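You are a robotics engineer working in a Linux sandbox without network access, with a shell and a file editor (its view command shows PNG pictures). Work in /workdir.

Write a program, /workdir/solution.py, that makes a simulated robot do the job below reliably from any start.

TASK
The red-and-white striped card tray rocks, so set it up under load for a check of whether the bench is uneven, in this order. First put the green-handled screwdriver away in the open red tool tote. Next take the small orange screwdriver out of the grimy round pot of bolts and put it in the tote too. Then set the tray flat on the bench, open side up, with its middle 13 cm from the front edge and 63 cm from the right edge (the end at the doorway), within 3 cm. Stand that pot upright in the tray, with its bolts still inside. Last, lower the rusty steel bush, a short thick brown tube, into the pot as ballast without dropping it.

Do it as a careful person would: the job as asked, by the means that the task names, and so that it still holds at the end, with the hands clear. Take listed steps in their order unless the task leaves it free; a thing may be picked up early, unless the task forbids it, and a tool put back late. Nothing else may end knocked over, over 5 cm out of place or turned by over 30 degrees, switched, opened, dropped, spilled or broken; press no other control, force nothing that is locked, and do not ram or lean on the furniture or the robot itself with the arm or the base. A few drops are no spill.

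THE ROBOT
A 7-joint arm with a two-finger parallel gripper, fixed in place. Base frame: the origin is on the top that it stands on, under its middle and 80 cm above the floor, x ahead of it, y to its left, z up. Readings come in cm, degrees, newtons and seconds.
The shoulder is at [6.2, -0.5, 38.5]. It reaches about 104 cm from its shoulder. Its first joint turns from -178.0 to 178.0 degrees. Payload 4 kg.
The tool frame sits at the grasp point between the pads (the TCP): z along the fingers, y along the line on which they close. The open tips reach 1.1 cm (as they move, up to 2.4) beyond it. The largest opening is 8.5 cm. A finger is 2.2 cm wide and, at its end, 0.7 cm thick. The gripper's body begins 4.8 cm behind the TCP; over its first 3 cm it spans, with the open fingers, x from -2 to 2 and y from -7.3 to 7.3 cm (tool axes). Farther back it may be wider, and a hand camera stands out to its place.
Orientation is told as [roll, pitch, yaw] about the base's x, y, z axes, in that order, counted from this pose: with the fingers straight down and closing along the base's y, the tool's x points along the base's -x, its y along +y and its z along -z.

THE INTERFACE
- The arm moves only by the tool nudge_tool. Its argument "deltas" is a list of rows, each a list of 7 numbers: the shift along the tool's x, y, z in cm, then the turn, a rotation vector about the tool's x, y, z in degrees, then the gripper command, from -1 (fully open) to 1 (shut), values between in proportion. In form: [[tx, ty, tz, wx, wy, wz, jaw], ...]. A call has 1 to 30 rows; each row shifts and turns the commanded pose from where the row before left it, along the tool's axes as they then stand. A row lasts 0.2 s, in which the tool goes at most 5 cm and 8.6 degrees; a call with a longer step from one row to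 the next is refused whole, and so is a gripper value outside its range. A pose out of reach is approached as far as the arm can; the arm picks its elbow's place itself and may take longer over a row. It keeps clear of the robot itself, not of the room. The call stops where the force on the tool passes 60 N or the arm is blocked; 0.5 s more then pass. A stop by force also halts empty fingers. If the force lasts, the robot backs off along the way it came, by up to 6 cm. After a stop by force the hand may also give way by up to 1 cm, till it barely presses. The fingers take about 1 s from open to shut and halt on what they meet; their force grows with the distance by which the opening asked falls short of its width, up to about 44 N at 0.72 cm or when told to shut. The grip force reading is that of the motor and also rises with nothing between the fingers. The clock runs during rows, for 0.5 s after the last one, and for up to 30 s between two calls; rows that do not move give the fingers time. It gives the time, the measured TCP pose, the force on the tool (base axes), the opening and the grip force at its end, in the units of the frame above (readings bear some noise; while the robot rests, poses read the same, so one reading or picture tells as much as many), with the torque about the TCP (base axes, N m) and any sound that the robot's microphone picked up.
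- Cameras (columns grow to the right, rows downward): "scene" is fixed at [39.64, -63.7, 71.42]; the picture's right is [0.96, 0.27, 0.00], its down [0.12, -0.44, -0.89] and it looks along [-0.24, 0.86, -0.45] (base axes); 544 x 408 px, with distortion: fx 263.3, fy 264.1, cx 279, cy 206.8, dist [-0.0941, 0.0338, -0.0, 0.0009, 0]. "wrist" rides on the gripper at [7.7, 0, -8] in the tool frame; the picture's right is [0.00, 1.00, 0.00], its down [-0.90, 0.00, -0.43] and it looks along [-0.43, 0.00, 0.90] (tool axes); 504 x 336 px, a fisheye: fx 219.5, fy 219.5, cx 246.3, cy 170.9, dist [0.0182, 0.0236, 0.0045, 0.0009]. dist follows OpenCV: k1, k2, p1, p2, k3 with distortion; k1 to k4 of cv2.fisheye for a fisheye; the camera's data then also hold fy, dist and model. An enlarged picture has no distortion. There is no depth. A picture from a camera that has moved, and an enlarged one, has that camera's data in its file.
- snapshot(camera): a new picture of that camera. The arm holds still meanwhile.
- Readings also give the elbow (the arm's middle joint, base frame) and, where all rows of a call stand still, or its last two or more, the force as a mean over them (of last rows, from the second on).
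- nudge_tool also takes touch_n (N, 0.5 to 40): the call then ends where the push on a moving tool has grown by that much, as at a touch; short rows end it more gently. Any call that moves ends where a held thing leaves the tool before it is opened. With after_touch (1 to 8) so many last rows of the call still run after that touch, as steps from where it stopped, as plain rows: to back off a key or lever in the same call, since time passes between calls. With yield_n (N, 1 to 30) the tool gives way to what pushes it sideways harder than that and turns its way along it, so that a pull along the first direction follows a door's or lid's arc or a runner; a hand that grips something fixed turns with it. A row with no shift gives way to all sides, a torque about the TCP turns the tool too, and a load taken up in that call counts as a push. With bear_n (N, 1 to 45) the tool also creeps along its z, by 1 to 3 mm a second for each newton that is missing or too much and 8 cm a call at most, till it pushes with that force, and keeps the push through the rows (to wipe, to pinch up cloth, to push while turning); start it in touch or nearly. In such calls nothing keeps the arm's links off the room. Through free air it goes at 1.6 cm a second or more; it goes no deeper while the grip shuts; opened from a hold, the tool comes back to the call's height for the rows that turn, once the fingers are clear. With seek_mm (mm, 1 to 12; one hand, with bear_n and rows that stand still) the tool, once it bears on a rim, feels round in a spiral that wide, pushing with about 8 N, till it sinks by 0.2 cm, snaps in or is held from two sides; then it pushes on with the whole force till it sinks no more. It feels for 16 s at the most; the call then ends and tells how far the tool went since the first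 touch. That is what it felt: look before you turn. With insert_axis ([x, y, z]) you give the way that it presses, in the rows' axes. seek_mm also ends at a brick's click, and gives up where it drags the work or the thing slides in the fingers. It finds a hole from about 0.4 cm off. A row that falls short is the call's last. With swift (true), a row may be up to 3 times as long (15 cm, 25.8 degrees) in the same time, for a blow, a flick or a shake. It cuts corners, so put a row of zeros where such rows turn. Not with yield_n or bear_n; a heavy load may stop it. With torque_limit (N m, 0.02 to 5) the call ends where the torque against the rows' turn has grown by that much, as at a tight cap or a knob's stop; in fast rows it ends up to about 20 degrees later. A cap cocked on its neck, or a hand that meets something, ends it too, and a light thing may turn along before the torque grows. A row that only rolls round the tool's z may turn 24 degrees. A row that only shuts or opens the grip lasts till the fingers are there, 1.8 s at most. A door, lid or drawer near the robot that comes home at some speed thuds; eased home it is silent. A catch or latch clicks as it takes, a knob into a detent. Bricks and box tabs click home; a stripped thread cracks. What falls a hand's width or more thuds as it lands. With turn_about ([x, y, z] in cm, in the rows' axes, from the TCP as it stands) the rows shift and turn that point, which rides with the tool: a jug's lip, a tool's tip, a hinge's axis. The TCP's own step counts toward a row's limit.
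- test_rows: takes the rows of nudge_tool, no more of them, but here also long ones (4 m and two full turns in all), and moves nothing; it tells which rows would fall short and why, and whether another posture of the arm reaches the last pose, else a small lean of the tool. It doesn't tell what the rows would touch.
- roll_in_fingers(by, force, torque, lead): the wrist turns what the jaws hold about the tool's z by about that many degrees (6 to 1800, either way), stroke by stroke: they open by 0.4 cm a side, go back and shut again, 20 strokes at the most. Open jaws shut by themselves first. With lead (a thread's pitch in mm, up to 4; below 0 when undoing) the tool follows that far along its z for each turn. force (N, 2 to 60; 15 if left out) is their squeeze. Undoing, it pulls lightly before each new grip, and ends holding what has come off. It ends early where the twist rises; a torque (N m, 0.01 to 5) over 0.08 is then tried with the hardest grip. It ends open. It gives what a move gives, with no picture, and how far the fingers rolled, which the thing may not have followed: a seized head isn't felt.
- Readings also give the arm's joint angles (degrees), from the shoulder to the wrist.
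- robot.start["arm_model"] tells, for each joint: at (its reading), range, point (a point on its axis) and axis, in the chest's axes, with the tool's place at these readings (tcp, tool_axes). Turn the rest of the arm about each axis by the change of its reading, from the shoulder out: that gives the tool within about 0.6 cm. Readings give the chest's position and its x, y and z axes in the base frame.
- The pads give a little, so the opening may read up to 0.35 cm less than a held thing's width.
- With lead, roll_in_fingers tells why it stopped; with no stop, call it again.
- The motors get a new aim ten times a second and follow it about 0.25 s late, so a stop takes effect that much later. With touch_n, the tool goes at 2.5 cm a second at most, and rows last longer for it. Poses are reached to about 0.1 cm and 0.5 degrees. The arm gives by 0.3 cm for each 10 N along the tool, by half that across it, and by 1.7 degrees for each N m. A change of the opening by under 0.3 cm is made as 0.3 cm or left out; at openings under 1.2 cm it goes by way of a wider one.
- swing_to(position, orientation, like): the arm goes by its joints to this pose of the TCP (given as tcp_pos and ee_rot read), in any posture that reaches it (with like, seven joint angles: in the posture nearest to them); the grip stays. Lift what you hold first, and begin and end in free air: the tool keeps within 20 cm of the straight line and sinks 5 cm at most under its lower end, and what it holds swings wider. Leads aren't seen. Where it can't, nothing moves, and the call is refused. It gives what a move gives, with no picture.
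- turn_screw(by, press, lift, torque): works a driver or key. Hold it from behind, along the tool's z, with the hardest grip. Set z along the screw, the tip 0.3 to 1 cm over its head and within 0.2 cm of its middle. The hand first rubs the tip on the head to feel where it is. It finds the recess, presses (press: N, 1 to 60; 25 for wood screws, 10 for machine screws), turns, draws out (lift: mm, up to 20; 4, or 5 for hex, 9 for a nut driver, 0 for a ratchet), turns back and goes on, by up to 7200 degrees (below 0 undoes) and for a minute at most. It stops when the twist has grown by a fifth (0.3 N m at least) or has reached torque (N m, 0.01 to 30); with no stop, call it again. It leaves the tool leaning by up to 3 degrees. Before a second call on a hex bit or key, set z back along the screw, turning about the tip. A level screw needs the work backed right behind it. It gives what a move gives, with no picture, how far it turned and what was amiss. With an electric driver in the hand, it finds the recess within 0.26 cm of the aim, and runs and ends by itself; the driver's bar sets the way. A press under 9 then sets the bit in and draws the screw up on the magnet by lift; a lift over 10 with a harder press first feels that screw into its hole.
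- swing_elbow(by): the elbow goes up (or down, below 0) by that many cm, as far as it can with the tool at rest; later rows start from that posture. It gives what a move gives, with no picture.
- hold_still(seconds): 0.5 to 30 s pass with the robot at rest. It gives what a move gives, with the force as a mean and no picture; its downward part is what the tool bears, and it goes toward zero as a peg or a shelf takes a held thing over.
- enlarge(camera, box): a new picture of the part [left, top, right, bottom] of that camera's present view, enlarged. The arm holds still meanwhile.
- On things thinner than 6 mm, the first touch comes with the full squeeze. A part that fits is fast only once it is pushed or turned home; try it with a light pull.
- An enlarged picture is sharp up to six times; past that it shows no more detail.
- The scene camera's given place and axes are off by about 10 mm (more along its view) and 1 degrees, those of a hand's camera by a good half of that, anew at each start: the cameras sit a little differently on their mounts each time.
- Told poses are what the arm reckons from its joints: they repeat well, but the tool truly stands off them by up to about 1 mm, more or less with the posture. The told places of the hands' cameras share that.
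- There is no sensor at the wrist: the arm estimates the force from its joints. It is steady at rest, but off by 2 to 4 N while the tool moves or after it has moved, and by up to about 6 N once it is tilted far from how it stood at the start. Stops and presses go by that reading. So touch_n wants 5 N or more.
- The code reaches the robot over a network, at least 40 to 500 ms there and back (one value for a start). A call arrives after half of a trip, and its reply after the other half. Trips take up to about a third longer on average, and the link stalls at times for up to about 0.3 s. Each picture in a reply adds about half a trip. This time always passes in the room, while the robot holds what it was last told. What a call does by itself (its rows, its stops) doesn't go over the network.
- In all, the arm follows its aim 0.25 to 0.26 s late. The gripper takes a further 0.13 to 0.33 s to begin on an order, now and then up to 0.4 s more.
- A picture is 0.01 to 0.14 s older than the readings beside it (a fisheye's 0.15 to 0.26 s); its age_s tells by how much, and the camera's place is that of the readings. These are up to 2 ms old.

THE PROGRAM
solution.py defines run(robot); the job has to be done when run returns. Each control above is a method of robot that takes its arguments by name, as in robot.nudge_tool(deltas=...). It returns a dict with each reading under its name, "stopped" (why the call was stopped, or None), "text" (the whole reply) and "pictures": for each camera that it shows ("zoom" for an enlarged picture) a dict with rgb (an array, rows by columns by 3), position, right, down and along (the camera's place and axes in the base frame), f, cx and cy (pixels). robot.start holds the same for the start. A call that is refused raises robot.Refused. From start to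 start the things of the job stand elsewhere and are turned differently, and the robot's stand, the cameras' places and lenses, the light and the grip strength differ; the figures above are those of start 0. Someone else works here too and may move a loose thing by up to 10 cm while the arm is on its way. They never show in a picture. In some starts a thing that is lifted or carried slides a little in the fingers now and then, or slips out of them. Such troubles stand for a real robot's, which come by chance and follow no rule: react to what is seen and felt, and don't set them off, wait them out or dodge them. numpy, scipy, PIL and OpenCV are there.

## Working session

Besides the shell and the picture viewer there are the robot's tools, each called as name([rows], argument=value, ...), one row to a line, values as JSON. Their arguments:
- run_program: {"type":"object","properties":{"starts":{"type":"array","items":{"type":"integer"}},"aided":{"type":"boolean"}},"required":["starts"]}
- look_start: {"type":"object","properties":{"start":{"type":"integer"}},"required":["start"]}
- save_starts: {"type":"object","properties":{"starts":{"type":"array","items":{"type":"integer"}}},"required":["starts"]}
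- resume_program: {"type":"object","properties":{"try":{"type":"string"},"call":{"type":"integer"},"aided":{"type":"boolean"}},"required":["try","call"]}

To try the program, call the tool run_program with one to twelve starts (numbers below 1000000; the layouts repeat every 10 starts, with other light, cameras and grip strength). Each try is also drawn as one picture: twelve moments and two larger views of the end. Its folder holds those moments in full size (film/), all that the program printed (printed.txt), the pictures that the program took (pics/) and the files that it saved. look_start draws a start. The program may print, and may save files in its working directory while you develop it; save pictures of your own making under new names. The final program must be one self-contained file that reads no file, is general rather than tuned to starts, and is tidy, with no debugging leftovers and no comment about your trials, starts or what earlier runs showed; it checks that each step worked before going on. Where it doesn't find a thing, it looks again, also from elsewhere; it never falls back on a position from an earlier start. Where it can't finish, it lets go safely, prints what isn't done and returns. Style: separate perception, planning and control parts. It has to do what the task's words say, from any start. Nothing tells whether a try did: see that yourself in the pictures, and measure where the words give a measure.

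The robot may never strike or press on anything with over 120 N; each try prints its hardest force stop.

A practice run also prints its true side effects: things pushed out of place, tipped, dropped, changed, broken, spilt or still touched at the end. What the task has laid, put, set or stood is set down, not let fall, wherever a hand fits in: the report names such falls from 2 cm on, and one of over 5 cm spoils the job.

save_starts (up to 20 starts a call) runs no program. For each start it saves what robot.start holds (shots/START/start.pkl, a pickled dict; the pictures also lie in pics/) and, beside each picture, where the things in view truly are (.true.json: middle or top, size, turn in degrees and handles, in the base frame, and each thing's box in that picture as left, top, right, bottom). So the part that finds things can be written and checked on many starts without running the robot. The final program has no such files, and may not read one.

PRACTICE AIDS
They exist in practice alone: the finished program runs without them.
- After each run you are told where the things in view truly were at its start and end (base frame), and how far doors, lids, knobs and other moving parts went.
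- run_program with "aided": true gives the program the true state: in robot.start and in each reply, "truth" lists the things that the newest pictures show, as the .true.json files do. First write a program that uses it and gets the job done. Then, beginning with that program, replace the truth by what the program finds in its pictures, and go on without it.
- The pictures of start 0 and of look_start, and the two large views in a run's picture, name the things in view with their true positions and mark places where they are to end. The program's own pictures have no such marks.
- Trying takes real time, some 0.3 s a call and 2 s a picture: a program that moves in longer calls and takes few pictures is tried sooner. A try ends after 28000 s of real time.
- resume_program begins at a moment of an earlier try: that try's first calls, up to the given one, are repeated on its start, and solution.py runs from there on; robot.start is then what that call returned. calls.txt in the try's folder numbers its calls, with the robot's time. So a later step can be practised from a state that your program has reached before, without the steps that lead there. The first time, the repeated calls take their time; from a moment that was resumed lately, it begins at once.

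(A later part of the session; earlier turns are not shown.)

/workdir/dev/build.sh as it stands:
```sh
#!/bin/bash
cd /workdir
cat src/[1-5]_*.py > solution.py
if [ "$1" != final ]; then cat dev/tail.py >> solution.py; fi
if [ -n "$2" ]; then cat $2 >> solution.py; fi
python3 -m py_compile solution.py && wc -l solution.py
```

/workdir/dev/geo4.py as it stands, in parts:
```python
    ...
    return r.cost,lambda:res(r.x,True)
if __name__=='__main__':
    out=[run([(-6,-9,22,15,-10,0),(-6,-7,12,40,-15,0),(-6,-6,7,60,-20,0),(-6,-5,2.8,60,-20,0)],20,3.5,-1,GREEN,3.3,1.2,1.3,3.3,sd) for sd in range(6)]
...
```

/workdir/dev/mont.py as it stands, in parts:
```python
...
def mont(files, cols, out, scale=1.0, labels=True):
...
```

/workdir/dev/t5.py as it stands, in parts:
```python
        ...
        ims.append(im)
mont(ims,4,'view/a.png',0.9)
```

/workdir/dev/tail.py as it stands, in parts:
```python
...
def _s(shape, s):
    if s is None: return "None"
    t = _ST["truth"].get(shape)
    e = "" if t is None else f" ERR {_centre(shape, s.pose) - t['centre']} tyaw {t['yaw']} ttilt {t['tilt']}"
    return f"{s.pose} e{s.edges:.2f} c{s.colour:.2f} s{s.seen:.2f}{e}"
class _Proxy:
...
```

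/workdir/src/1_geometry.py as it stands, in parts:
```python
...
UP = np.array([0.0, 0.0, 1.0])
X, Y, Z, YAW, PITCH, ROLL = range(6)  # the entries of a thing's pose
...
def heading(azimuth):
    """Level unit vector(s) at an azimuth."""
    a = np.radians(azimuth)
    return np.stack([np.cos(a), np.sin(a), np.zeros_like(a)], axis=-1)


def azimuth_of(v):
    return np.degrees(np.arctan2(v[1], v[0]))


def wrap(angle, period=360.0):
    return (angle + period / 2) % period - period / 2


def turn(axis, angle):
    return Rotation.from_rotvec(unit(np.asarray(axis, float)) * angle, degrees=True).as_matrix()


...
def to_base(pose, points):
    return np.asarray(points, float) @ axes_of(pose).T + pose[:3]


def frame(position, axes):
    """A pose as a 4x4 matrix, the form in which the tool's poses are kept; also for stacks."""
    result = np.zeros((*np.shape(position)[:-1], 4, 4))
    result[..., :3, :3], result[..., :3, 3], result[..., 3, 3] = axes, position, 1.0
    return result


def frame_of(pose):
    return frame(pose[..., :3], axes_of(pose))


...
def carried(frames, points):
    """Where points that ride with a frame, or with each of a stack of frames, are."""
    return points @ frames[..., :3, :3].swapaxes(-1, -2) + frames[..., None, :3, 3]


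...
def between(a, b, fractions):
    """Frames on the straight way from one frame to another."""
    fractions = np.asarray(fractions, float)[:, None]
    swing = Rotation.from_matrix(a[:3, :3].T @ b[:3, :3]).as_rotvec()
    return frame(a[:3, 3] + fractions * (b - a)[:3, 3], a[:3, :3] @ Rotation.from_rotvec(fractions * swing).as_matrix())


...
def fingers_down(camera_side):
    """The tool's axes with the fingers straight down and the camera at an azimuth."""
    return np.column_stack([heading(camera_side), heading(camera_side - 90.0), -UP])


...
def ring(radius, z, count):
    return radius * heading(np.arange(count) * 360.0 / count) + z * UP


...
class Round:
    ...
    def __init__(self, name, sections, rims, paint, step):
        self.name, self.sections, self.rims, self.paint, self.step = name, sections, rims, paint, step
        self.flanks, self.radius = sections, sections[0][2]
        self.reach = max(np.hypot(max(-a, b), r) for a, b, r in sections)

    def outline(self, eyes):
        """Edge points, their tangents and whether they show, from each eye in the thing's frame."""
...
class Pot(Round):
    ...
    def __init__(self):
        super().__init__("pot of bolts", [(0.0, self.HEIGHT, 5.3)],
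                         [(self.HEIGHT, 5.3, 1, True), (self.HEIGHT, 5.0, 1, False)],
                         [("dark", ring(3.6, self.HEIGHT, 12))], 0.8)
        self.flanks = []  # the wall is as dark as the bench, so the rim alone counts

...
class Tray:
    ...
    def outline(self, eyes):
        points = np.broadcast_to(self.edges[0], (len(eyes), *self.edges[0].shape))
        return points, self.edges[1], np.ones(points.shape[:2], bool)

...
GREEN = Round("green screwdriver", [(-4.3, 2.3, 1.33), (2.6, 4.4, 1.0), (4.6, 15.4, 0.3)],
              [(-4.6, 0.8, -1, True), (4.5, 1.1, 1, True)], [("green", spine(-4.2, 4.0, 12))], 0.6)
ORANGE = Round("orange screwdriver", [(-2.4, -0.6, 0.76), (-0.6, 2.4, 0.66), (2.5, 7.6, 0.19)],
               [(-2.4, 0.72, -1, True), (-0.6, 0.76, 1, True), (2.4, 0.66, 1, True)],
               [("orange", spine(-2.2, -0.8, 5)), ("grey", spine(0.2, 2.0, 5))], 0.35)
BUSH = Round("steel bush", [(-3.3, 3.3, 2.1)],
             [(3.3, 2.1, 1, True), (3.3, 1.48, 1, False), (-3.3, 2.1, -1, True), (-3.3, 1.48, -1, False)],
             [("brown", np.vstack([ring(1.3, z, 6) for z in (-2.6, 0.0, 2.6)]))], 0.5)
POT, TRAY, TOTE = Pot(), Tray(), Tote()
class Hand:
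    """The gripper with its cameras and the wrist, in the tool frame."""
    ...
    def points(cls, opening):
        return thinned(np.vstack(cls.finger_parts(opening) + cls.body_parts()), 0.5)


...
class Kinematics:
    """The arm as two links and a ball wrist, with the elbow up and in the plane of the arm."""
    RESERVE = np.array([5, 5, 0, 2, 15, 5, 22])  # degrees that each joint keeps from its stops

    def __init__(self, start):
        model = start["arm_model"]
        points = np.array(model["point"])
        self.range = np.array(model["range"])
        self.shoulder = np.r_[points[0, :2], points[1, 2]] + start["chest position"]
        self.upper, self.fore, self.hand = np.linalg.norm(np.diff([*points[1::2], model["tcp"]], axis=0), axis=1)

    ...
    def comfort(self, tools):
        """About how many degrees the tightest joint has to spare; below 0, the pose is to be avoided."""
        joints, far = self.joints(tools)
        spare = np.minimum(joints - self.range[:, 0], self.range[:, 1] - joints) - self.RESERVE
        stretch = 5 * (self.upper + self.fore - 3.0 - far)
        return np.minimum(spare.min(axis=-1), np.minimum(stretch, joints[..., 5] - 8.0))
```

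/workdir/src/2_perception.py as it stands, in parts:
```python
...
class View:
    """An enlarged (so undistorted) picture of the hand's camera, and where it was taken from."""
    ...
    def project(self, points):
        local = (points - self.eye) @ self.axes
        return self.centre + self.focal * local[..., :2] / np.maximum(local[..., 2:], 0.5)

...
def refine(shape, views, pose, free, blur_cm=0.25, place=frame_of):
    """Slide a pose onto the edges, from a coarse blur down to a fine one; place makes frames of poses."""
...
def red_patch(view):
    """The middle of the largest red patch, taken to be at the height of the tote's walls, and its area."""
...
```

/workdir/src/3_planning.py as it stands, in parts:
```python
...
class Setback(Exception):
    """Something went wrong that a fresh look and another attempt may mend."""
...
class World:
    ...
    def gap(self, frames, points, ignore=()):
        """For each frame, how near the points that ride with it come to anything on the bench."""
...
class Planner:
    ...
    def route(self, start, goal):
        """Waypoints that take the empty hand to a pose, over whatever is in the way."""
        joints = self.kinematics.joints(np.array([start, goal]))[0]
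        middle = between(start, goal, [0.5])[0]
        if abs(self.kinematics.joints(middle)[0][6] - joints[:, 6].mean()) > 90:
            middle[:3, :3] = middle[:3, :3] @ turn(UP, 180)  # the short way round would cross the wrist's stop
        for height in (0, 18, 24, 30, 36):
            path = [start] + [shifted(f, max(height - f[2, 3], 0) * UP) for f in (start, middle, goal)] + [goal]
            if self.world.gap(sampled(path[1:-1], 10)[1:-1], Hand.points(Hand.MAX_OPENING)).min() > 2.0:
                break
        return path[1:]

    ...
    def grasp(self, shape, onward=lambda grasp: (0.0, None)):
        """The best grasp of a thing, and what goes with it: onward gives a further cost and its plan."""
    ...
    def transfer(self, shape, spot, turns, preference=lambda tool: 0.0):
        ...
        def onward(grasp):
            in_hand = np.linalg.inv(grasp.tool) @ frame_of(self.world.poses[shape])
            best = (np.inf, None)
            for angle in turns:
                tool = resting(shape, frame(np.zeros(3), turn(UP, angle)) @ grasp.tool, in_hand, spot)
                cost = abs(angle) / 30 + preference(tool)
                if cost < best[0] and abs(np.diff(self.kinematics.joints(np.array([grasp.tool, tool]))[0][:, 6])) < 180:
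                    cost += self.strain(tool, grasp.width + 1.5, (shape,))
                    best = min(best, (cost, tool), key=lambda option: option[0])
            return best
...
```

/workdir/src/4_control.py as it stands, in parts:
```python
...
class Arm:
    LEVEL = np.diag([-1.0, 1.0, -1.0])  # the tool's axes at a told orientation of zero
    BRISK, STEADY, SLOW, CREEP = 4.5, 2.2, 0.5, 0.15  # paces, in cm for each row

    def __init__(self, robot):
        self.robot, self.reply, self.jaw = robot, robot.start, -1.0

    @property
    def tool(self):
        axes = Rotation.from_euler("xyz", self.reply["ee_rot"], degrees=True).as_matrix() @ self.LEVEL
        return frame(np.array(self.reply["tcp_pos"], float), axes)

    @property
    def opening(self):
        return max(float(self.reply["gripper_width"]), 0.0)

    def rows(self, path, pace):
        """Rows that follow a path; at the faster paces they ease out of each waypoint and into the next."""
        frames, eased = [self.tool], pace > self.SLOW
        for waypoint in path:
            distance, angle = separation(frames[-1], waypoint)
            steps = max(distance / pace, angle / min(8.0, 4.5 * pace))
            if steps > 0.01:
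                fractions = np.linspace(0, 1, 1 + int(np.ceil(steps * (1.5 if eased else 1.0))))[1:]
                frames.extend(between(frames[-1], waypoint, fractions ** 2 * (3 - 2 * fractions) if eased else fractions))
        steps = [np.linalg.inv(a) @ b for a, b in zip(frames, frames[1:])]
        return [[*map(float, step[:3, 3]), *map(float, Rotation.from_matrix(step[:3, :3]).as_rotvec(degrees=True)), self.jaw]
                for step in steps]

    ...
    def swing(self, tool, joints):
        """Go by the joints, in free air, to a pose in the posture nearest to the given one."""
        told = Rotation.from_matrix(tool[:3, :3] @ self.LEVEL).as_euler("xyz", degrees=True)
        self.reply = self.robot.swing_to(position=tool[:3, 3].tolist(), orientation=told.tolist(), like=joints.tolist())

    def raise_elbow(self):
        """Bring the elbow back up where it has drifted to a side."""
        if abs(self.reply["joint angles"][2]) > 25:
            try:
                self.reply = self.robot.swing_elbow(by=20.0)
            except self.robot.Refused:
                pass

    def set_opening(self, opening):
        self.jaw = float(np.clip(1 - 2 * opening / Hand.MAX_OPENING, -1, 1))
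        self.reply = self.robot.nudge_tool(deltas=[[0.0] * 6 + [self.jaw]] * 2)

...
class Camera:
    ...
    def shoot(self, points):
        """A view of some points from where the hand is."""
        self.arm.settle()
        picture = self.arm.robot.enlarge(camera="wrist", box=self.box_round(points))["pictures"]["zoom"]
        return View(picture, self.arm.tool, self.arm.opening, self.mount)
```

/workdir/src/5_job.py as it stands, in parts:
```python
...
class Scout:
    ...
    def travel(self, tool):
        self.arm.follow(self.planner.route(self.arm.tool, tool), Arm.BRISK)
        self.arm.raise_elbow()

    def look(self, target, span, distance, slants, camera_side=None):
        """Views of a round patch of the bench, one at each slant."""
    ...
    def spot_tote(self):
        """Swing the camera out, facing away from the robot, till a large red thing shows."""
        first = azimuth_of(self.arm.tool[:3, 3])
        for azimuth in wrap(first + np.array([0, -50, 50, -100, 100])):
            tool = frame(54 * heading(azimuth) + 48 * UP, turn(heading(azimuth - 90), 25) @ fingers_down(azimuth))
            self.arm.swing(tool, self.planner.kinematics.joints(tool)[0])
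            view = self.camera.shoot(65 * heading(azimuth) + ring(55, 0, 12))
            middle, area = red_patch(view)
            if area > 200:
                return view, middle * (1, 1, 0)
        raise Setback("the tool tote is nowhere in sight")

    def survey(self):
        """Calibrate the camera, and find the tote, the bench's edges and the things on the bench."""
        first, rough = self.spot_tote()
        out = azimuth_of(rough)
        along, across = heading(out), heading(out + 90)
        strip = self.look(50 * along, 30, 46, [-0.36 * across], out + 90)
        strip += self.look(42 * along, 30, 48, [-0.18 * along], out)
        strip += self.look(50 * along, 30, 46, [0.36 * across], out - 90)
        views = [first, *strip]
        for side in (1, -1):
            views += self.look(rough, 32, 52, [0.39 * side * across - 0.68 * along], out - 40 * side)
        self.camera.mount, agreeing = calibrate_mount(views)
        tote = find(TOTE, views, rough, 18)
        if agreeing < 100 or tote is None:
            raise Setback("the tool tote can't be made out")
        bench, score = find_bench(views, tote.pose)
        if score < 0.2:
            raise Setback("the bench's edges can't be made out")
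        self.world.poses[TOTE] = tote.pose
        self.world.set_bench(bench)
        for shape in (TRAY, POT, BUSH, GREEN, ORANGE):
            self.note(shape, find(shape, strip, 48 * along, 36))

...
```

```bash
cd /workdir; head -20 runs/006_start1/log.txt; wc -l src/*
```

```text
SURVEY ()
   #1 swing 0  t8.2 p[48.06, -24.73, 47.96] r[0.0, 25.2, 152.6] F[-1.2, 0.0, -0.2] w8.52/0.0 q3,7 5.8,6.0  
   #4 nudge 24  t14.7 p[49.73, -18.56, 32.37] r[0.2, 31.8, -89.7] F[1.3, -1.4, 2.6] w8.52/0.0 q3,7 -17.3,126.6  
   #7 nudge 20  t21.8 p[29.44, 0.53, 36.73] r[-1.8, 22.1, 169.2] F[0.6, -1.9, 1.3] w8.52/0.0 q3,7 -31.4,65.9  
   #8 swing 0  t22.9 p[29.44, 0.51, 36.75] r[-1.8, 22.0, 169.3] F[-0.2, -1.5, 1.0] w8.52/0.1 q3,7 -32.3,60.7  
   #11 nudge 16  t27.8 p[50.14, 17.16, 32.31] r[0.8, 32.0, 90.3] F[-0.3, -1.7, 0.5] w8.52/0.0 q3,7 -56.3,-63.4  
   #12 swing 0  t30.3 p[50.11, 17.17, 32.32] r[0.7, 31.9, 90.5] F[-0.1, -1.6, 0.3] w8.52/0.1 q3,7 -107.1,-91.8  
   #15 nudge 12  t34.4 p[61.6, 15.4, 29.93] r[-9.7, 49.0, 134.0] F[1.3, -1.3, 0.2] w8.52/0.0 q3,7 -111.0,-61.9  
   #16 swing 0  t38.1 p[61.6, 15.38, 29.93] r[-9.8, 49.0, 133.9] F[2.8, -0.6, -0.4] w8.52/0.1 q3,7 -165.1,-125.5  
   #19 nudge 30  t50.4 p[61.46, -1.01, 29.97] r[-0.4, -51.8, -0.3] F[1.7, 0.2, 0.8] w8.52/0.1 q3,7 -108.5,-68.8  
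   #20 nudge 28  t54.4 p[61.33, -11.2, 29.96] r[39.3, 11.5, -82.9] F[0.8, -1.2, 2.7] w8.52/0.1 q3,7 -116.3,-175.5  
!! SETBACK in survey: the arm stopped on its way (out of reach)
Traceback (most recent call last):
  File "solution.py", line 1571, in run
    try: _run(_Proxy(robot))
         ~~~~^^^^^^^^^^^^^^^
  File "solution.py", line 1487, in run
    Job(robot).do()
    ~~~~~~~~~~~~~^^
  File "solution.py", line 1479, in do
  403 src/1_geometry.py
```

```bash
cd /workdir; python3 - <<'EOF'
s=open('src/1_geometry.py').read()
a=s.index("    RESERVE = "); b=s.index("    def __init__(self, start):")
s=s[:a]+'''    # The joint angles to keep to: short of the stops, and off the postures in which two axes line up.
    LOWEST = np.array([-170, 8, -170, 7, -80, 12, -153])
    HIGHEST = np.array([170, 120, 170, 143, 80, 112, 153])

'''+s[b:]
s=s.replace('''        self.range = np.array(model["range"])
''','')
s=s.replace('''        spare = np.minimum(joints - self.range[:, 0], self.range[:, 1] - joints) - self.RESERVE
        stretch = 5 * (self.upper + self.fore - 3.0 - far)
        return np.minimum(spare.min(axis=-1), np.minimum(stretch, joints[..., 5] - 8.0))
''','''        spare = np.minimum(joints - self.LOWEST, self.HIGHEST - joints).min(axis=-1)
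        return np.minimum(spare, 5 * (self.upper + self.fore - 3.0 - far))

    def spin(self, tools):
        """How far the wrist is wound up."""
        joints = self.joints(tools)[0]
        return joints[..., 4] + joints[..., 6]
''')
open('src/1_geometry.py','w').write(s)
s=open('src/3_planning.py').read()
s=s.replace('''        joints = self.kinematics.joints(np.array([start, goal]))[0]
        middle = between(start, goal, [0.5])[0]
        if abs(self.kinematics.joints(middle)[0][6] - joints[:, 6].mean()) > 90:
''','''        middle = between(start, goal, [0.5])[0]
        spins = self.kinematics.spin(np.array([start, middle, goal]))
        if abs(wrap(spins[1] - spins[::2].mean())) > 90:
''')
s=s.replace("abs(np.diff(self.kinematics.joints(np.array([grasp.tool, tool]))[0][:, 6])) < 180","abs(self.kinematics.spin(tool) - self.kinematics.spin(grasp.tool)) < 180")
open('src/3_planning.py','w').write(s)
s=open('src/4_control.py').read()
a=s.index("    def raise_elbow"); b=s.index("    def set_opening")
s=s[:a]+s[b:]
s=s.replace('''    def rows(self, path''','''    @property
    def elbow_drift(self):
        return abs(self.reply["joint angles"][2])

    def rows(self, path''')
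open('src/4_control.py','w').write(s)
s=open('src/5_job.py').read()
s=s.replace('''        self.arm.raise_elbow()
''','''        if self.arm.elbow_drift > 45 and tool[2, 3] > 18 and self.world.gap(tool, Hand.points(Hand.MAX_OPENING)) > 9:
            self.arm.swing(tool, self.planner.kinematics.joints(tool)[0])
''')
a=s.index("        first = azimuth_of(self.arm.tool"); b=s.index('        raise Setback("the tool tote is nowhere')
s=s[:a]+'''        azimuths = list(wrap(azimuth_of(self.arm.tool[:3, 3]) + np.array([0, 50, -50, 100, -100])))
        for _ in range(7):
            azimuth = azimuths.pop(0) if azimuths else 0.0
            tool = frame(60 * heading(azimuth) + 45 * UP, turn(heading(azimuth - 90), 25) @ fingers_down(azimuth))
            self.arm.swing(tool, self.planner.kinematics.joints(tool)[0])
            view = self.camera.shoot(65 * heading(azimuth) + ring(55, 0, 12))
            middle, area = red_patch(view)
            if area > 400 and abs(wrap(azimuth_of(middle) - azimuth)) < 20:
                return view, middle * (1, 1, 0)
            if area > 100:
                azimuths.insert(0, azimuth_of(middle))
'''+s[b:]
s=s.replace("[-0.36 * across], out + 90","[-0.25 * across], out + 90").replace("[0.36 * across], out - 90","[0.25 * across], out - 90")
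s=s.replace("self.look(42 * along, 30, 48, [-0.18 * along], out)","self.look(44 * along, 30, 48, [0.1 * along], out)")
s=s.replace("[0.39 * side * across - 0.68 * along]","[0.3 * side * across - 0.45 * along]")
open('src/5_job.py','w').write(s)
EOF
dev/build.sh
```

```text
1581 solution.py
```

run_program(starts=[1], aided=true)

```text
start 1: the program ran to its end; ended at 134 s after 44 calls; force stops 0; side effects: screwdriver is still touched; picture: runs/007_start1/film.png
truly, at the start (base frame, cm): green screwdriver middle [42.4, 9.4, 2.5], turned 90.0 degrees; open red tool tote middle [88.0, 1.0, 9.0], turned 0.0 degrees; small orange screwdriver middle [59.1, -5.0, 3.1], turned 15.0 degrees; striped card tray middle [42.4, -0.6, 1.1], turned 90.0 degrees; bench front strip top [47.0, 1.0, 0.0], turned 0.0 degrees; grimy bolt pot middle [59.0, -5.0, 3.3], turned 0.0 degrees; striped card tray top [42.4, -0.6, 0.2], turned 90.0 degrees; rusty steel bush middle [61.0, 5.5, 3.3], turned 165.0 degrees
truly, at the end (base frame, cm): green screwdriver middle [85.3, 7.7, 22.1], turned -25.0 degrees; open red tool tote middle [88.0, 1.0, 9.0], turned 0.0 degrees; small orange screwdriver middle [59.1, -5.0, 3.1], turned 15.0 degrees; striped card tray middle [42.4, -0.6, 1.1], turned 90.0 degrees; bench front strip top [47.0, 1.0, 0.0], turned 0.0 degrees; grimy bolt pot middle [59.0, -5.0, 3.3], turned 0.0 degrees; striped card tray top [42.4, -0.6, 0.2], turned 90.0 degrees; rusty steel bush middle [61.0, 5.5, 3.3], turned 165.0 degrees; black knurled idle screw middle [68.0, 25.7, 11.2], turned -102.0 degrees; teal solenoid coil middle [75.2, 19.5, 2.5], turned -35.0 degrees; hex key middle [88.1, 17.5, 0.7], turned 2.0 degrees; knurled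 coil nut middle [81.0, 25.5, 1.2], turned 0.0 degrees; thread tape spool middle [64.0, 19.5, 1.3], turned 10.0 degrees; black-lidded gas reducer middle [66.7, 33.3, 5.8], turned -102.0 degrees; 19 mm spanner middle [93.7, 30.5, 0.9], turned 3.0 degrees; bottle cap middle [78.5, 50.5, 22.3], turned 0.0 degrees
lambda>
    for step in (lambda: self.put_away(GREEN), lambda: self.put_away(ORANGE), self.set_tray, self.stand_pot, self.lower_bush):
                         ~~~~~~~~~~~~~^^^^^^^
  File "solution.py", line 1556, in g
    try: r = f(s, *a, **k)
             ~^^^^^^^^^^^^
  File "solution.py", line 1430, in put_away
    self.arm.follow(path[:1], Arm.STEADY)
    ~~~~~~~~~~~~~~~^^^^^^^^^^^^^^^^^^^^^^
  File "solution.py", line 1185, in follow
    raise Setback(f"the arm stopped on its way ({self.reply['stopped'] or 'out of reach'})")
<run_path>.Setback: the arm stopped on its way (out of reach)
```

```bash
cd /workdir; cat $(ls -d runs/* | tail -1)/log.txt | cut -c1-220 | head -120
```

```text
SURVEY ()
   #1 swing 0  t8.1 p[53.38, -27.45, 44.99] r[-0.3, 24.9, 152.4] F[-1.1, 0.3, -0.2] w8.52/0.0 q3,7 1.5,5.2  
   #4 swing 0  t11.3 p[59.99, -1.41, 45.04] r[0.2, 24.9, 178.7] F[-0.5, -2.2, 0.9] w8.52/0.0 q3,7 0.1,0.2  
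   #7 nudge 18  t16.7 p[50.02, -14.26, 33.93] r[0.4, 26.1, -90.0] F[2.4, 0.9, 2.0] w8.52/0.2 q3,7 -26.0,117.0  
   #10 nudge 10  t20.4 p[44.02, -4.25, 38.65] r[-4.4, 8.1, -130.8] F[0.4, -1.1, 1.4] w8.52/0.1 q3,7 -19.1,62.0  
   #13 nudge 28  t27.7 p[50.03, 14.76, 33.91] r[0.3, 25.9, 90.0] F[0.6, -1.0, 0.3] w8.52/0.1 q3,7 10.4,-123.7  
   #16 nudge 10  t31.4 p[67.64, 15.06, 34.55] r[-4.1, 40.1, 137.8] F[-0.5, -0.7, -0.7] w8.52/0.0 q3,7 8.1,-92.8  
   #19 nudge 16  t36.5 p[67.89, -14.39, 34.57] r[4.0, 40.5, -137.6] F[1.4, 1.6, 1.6] w8.52/0.0 q3,7 -85.3,32.5  
   #20 swing 0  t42.2 p[67.74, -14.24, 34.62] r[3.9, 40.0, -137.9] F[2.5, -0.9, 0.9] w8.52/0.0 q3,7 -1.5,95.4  
 find_tote tool tote v[1, 2, 3, 4, 5, 6] [87.96  1.14  0.    0.1   0.    0.  ] e0.91 c0.78 s1.00 ERR [-0.04  0.14  0.  ] tyaw 0.0 ttilt 0 1.7s
 find_tray card tray v[2, 3, 4] [ 41.48  -0.56   0.   -89.85   0.     0.  ] e0.81 c0.55 s1.00 ERR [-0.92  0.04 -0.05] tyaw 90.0 ttilt 0 1.0s
 find_pot pot of bolts v[2, 3, 4] [59.01 -4.95  0.    0.    0.    0.  ] e0.83 c0.96 s1.00 ERR [0.01 0.05 0.  ] tyaw 0.0 ttilt 0 1.6s
 find_standing_bush steel bush v[2, 3, 4] [61.   5.6  3.3  0.   0.   0. ] e0.90 c0.70 s1.00 ERR [-0.   0.1  0. ] tyaw 165.0 ttilt 0 2.4s
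 find_screwdriver green screwdriver v[2, 3, 4] [42.36  4.09  1.84 91.09 90.46  0.  ] e0.85 c1.00 s1.00 ERR [-0.14  0.14 -0.7 ] tyaw 90.0 ttilt 4 0.7s
 find_screwdriver orange screwdriver v[2, 3, 4] [ 57.66  -3.09   4.43 -48.64 126.8    0.  ] e0.54 c0.78 s1.00 ERR [-0.07  0.35 -0.23] tyaw 15.0 ttilt 58 0.8s
PUT_AWAY (green screwdriver)
LOCATE (green screwdriver)
   #23 nudge 12  t56.3 p[44.26, 4.57, 20.74] r[-11.8, -4.0, -142.2] F[0.5, 0.3, 1.3] w8.52/0.1 q3,7 11.9,49.4  
   #26 nudge 30  t64.0 p[38.51, 10.27, 19.73] r[2.7, -10.6, -1.1] F[2.4, -1.1, 1.9] w8.52/0.1 q3,7 -17.5,135.6  
   #27 nudge 14  t67.4 p[35.43, 13.38, 19.17] r[-24.4, 4.0, 73.7] F[0.3, -1.3, 2.1] w8.52/0.1 q3,7 -10.7,138.9  
 find_screwdriver green screwdriver v[7, 8] [42.41  4.12  2.1  90.44 85.24  0.  ] e0.83 c0.97 s1.00 ERR [-0.04  0.15  0.05] tyaw 90.0 ttilt 4 0.8s
  conv[keep_track] card tray True [ 41.48  -0.56   0.   -89.85   0.     0.  ] e0.72 c0.46 s1.00 ERR [-0.92  0.04 -0.05] tyaw 90.0 ttilt 0
  conv[keep_track] pot of bolts False [59.01 -4.95  0.    0.    0.    0.  ] e0.00 c0.00 s0.00 ERR [0.01 0.05 0.  ] tyaw 0.0 ttilt 0
 find_pot pot of bolts v[7, 8] [53.03 -3.57  0.    0.    0.    0.  ] e0.28 c1.00 s0.91 ERR [-5.97  1.43  0.  ] tyaw 0.0 ttilt 0 0.2s
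  conv[keep_track] steel bush False [61.   5.6  3.3  0.   0.   0. ] e0.73 c0.01 s0.54 ERR [-0.   0.1  0. ] tyaw 165.0 ttilt 0
 find_standing_bush steel bush v[7, 8] [52.36 11.07  3.3   0.    0.    0.  ] e0.09 c0.46 s1.00 ERR [-8.64  5.57  0.  ] tyaw 165.0 ttilt 0 0.1s
 find_lying_bush steel bush v[7, 8] [51.1  12.12  2.1   2.2  90.    0.  ] e0.16 c0.47 s1.00 ERR [-9.9   6.62 -1.2 ] tyaw 165.0 ttilt 0 0.3s
 grasp (green screwdriver) -> (Grasp([42.41  3.4   3.06] z[-0.   0.6 -0.8] x[ 0.01 -0.8  -0.6 ] c0.0), None) 0.1s
PICK_UP (green screwdriver, Grasp([42.41  3.4   3.06] z[-0.   0.6 -0.8] x[ 0.01 -0.8  -0.6 ] c0.0), 3.00)
   #30 nudge 30  t76.7 p[38.87, 5.99, 14.98] r[11.7, 13.6, -89.1] F[1.0, 1.3, 2.2] w8.52/0.2 q3,7 -26.3,98.1  
   #31 nudge 30  t83.2 p[42.09, -0.91, 10.98] r[-11.7, -31.5, 119.3] F[-0.8, 1.4, 0.8] w8.52/0.0 q3,7 15.7,5.2  
   #32 nudge 8  t85.4 p[42.59, -1.93, 10.31] r[0.1, -36.7, 90.6] F[2.2, 1.1, 2.9] w8.52/0.1 q3,7 19.6,-9.6  
   #33 nudge 2  t87.1 p[42.59, -1.92, 10.31] r[0.1, -36.7, 90.6] F[2.1, 1.0, 2.7] w4.52/0.1 q3,7 19.6,-9.6  
  conv[glance] green screwdriver True [42.38  3.79  2.1  90.44 85.24  0.  ] e0.61 c1.00 s1.00 ERR [-0.07 -0.18  0.05] tyaw 90.0 ttilt 4
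 glance (green screwdriver) -> (0.33, [42.38  3.79  2.1  90.44 85.24  0.  ]) 0.1s
   #36 nudge 4  t89.7 p[42.41, 0.74, 6.62] r[0.1, -36.8, 90.7] F[3.3, 0.3, 4.2] w4.52/0.1 q3,7 16.1,-5.6  
   #37 nudge 9 10 t92.1 p[42.38, 3.38, 3.09] r[-0.2, -37.2, 90.4] F[1.1, -1.0, 2.7] w4.52/0.0 q3,7 12.2,-0.8  
   #38 nudge 2  t94.2 p[42.38, 3.37, 3.1] r[-0.3, -37.2, 90.3] F[1.4, -1.2, 3.0] w2.4/39.4 q3,7 12.2,-0.8  
   #39 nudge 6  t95.9 p[42.48, 3.33, 6.15] r[-0.1, -36.6, 90.7] F[1.6, -0.1, -0.7] w2.4/39.7 q3,7 13.8,-5.1  
 find_in_hand green screwdriver v[10] [ 42.31   1.54   4.75  91.6  110.17   0.  ] e0.88 c1.00 s0.62 ERR [-0.23 -2.75 -2.53] tyaw 91.0 ttilt 3 0.5s
 in_hand (green screwdriver) -> F([2.27 0.19 0.06] z[-0.55  0.02  0.84]) 0.5s
 tote_path (green screwdriver) -> (1.86, 0.05, (F([82.97 -7.47 27.5 ] z[ 0.48 -0.14 -0.86]), F([82.97 -7.47 17.5 ] z[ 0.48 -0.14 -0.86]), F([81.47 -6.73 14.64] z[ 0.41  0.06 -0.91]), F([79.5  -2.84 11.73] z[ 0.51  0.42 -
 tote_path (green screwdriver) -> (1.78, 0.21, (F([79.98 -7.48 27.51] z[ 0.48 -0.13 -0.87]), F([79.98 -7.48 17.51] z[ 0.48 -0.13 -0.87]), F([78.09 -6.62 14.24] z[ 0.45  0.05 -0.89]), F([78.54 -3.31 12.7 ] z[ 0.46  0.28 -
 tote_path (green screwdriver) -> (1.88, 0.03, (F([85.97 -7.47 27.5 ] z[ 0.49 -0.14 -0.86]), F([85.97 -7.47 17.5 ] z[ 0.49 -0.14 -0.86]), F([84.47 -6.88 14.7 ] z[ 0.41  0.07 -0.91]), F([82.42 -2.75 11.97] z[ 0.54  0.41 -
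 tote_path (green screwdriver) -> (1.81, 0.31, (F([76.99 -7.5  27.51] z[ 0.47 -0.12 -0.87]), F([76.99 -7.5  17.51] z[ 0.47 -0.12 -0.87]), F([75.28 -6.43 14.69] z[ 0.41  0.04 -0.91]), F([77.89 -3.78 13.87] z[ 0.44  0.28 -
 tote_path (green screwdriver) -> (1.90, 0.56, (F([82.94  9.73 27.5 ] z[ 0.48  0.14 -0.86]), F([82.94  9.73 17.5 ] z[ 0.48  0.14 -0.86]), F([81.44  9.26 14.73] z[ 0.4  -0.07 -0.91]), F([79.44  5.15 12.36] z[ 0.55 -0.43 -
 tote_path (green screwdriver) -> (1.90, 0.54, (F([79.94  9.72 27.5 ] z[ 0.48  0.14 -0.86]), F([79.94  9.72 17.5 ] z[ 0.48  0.14 -0.86]), F([78.15  8.97 14.21] z[ 0.44 -0.04 -0.9 ]), F([77.31  4.36 11.36] z[ 0.26 -0.36 -
 tote_path (green screwdriver) -> (1.93, 0.51, (F([85.94  9.73 27.5 ] z[ 0.48  0.14 -0.86]), F([85.94  9.73 17.5 ] z[ 0.48  0.14 -0.86]), F([84.44  9.24 14.66] z[ 0.41 -0.07 -0.91]), F([82.45  4.64 11.82] z[ 0.48 -0.46 -
 tote_path (green screwdriver) -> (1.96, 0.50, (F([76.94  9.72 27.5 ] z[ 0.48  0.13 -0.86]), F([76.94  9.72 17.5 ] z[ 0.48  0.13 -0.86]), F([75.6   8.48 14.65] z[ 0.44 -0.03 -0.9 ]), F([77.48  5.28 13.91] z[ 0.34 -0.52 -
 carry (green screwdriver) -> (F([42.46  3.34 14.59] z[-0.01  0.6  -0.8 ]), F([60.25  6.37 14.36] z[ 0.35  0.51 -0.78]), F([60.25  6.37 19.76] z[ 0.35  0.51 -0.78]), F([69.78  7.99 20.71] z[ 0.47  0.35 -0.81]), F([79.94 
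   #42 nudge 30  t130.4 p[69.81, 7.98, 20.68] r[23.6, -27.9, -6.6] F[1.5, -1.1, -0.5] w2.4/40.0 q3,7 25.2,-113.9  
   #43 nudge 8  t132.8 p[79.94, 9.66, 22.19] r[24.1, -19.1, -38.0] F[1.1, -1.5, 1.4] w2.4/40.1 q3,7 58.2,-174.9  
   #44 nudge 4  t133.8 p[79.92, 9.8, 24.29] r[24.1, -19.1, -38.0] F[0.3, -0.6, 1.0] w2.4/39.9 q3,7 74.9,-175.3  
!! SETBACK in put_away: the arm stopped on its way (out of reach)
Traceback (most recent call last):
  File "solution.py", line 1576, in run
    try: _run(_Proxy(robot))
         ~~~~^^^^^^^^^^^^^^^
  File "solution.py", line 1492, in run
    Job(robot).do()
    ~~~~~~~~~~~~~^^
  File "solution.py", line 1487, in do
    if step():
       ~~~~^^
  File "solution.py", line 1485, in <lambda>
    for step in (lambda: self.put_away(GREEN), lambda: self.put_away(ORANGE), self.set_tray, self.stand_pot, self.lower_bush):
                         ~~~~~~~~~~~~~^^^^^^^
  File "solution.py", line 1556, in g
    try: r = f(s, *a, **k)
             ~^^^^^^^^^^^^
  File "solution.py", line 1430, in put_away
    self.arm.follow(path[:1], Arm.STEADY)
    ~~~~~~~~~~~~~~~^^^^^^^^^^^^^^^^^^^^^^
  File "solution.py", line 1185, in follow
    raise Setback(f"the arm stopped on its way ({self.reply['stopped'] or 'out of reach'})")
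<run_path>.Setback: the arm stopped on its way (out of reach)

real 217 cpu 40
```

```bash
cd /workdir; cat > dev/lib.py <<'EOF'
import sys,pickle,time,glob,os
os.chdir('/workdir')
exec(''.join(open(f).read() for f in sorted(glob.glob('src/[1-3]_*.py'))))
sys.path.insert(0,'dev'); from mont import mont
np.set_printoptions(suppress=True,precision=2,linewidth=200)
NAMES={"green screwdriver": GREEN, "small orange screwdriver": ORANGE, "striped card tray": TRAY, "grimy bolt pot": POT, "rusty steel bush": BUSH, "open red tool tote": TOTE}
def rundir(r): return r if os.path.isdir(r) else sorted(glob.glob(f'runs/{r}*'))[-1]
def load(r):
    L=pickle.load(open(rundir(r)+'/views.pkl','rb')); m=L[-1]['mount']; V=[]
    for i,l in enumerate(L):
        v=View(l['picture'],l['tool'],l['opening'],m); v.id=i; v.tool=l['tool']; v.opening=l['opening']; v.call=l['call']
        v.truth={NAMES[t['name']]:t for t in (l['truth'] or []) if t['name'] in NAMES and 'centre' in t}; V.append(v)
    return V
def centre(shape,pose): return to_base(pose,(0,0,{GREEN:5.45,ORANGE:2.6,TRAY:1.05,POT:3.3,BUSH:0,TOTE:9}[shape]))
def draw(v,items=(),k=1,gamma=0.8):
    im=(255*(v.rgb[...,::-1]/255.)**gamma).astype(np.uint8); im=cv2.resize(im,None,fx=k,fy=k,interpolation=cv2.INTER_CUBIC)
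    for (shape,f),c in zip(items,[(0,255,0),(255,0,255),(0,255,255),(255,255,0)]):
        f=frame_of(np.array(f,float)) if np.ndim(f)==1 else f
        p,t,s=shape.outline(((v.eye-f[:3,3])@f[:3,:3])[None])
        for q in v.project(carried(f,p[0][s[0]])): cv2.circle(im,tuple(np.round((q+.5)*k-.5).astype(int)),1,c,-1)
    cv2.putText(im,'v%d'%v.id,(5,40),0,.6,(0,255,255),1)
    return im
def show(s): return None if s is None else f"{s.pose} e{s.edges:.2f} c{s.colour:.2f} s{s.seen:.2f}"
if __name__=='__main__':
    V=load(sys.argv[1]); ids=[int(a) for a in sys.argv[3:]] or range(len(V))
    mont([draw(V[i]) for i in ids],min(len(ids),int(sys.argv[2])),'view/a.png',min(1,3.6/int(sys.argv[2])),False)
EOF
cat > /tmp/a.py <<'EOF'
exec(open('/workdir/dev/lib.py').read().split("if __name__")[0])
V=load('007')
T=[(TRAY,[41.48,-.56,0,-89.85,0,0]),(TRAY,[42.4,-.6,0,90,0,0])]
for t in T: print(show(refine(TRAY,V[7:9],np.array(t[1],float),[X,Y,YAW],0.1)),show(refine(TRAY,V[2:5],np.array(t[1],float),[X,Y,YAW],0.1)))
g=np.array([42.41,4.12,2.1,90.44,85.24,0]); g2=g+[0.1,0,3.05,0,0,0]
mont([draw(V[7],T,2),draw(V[8],T,2),draw(V[9],[(GREEN,g)],2),draw(V[10],[(GREEN,g2),(GREEN,[42.31,1.54,4.75,91.6,110.17,0])],2)],2,'view/a.png',0.9,False)
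EOF
python3 /tmp/a.py
```

```text
[ 41.54  -0.54   0.   -89.85   0.     0.  ] e0.72 c0.47 s1.00 [ 41.48  -0.55   0.   -89.85   0.     0.  ] e0.81 c0.55 s1.00
[42.48 -0.55  0.   90.05  0.    0.  ] e0.82 c0.41 s1.00 [42.45 -0.54  0.   90.1   0.    0.  ] e0.80 c0.53 s1.00
```

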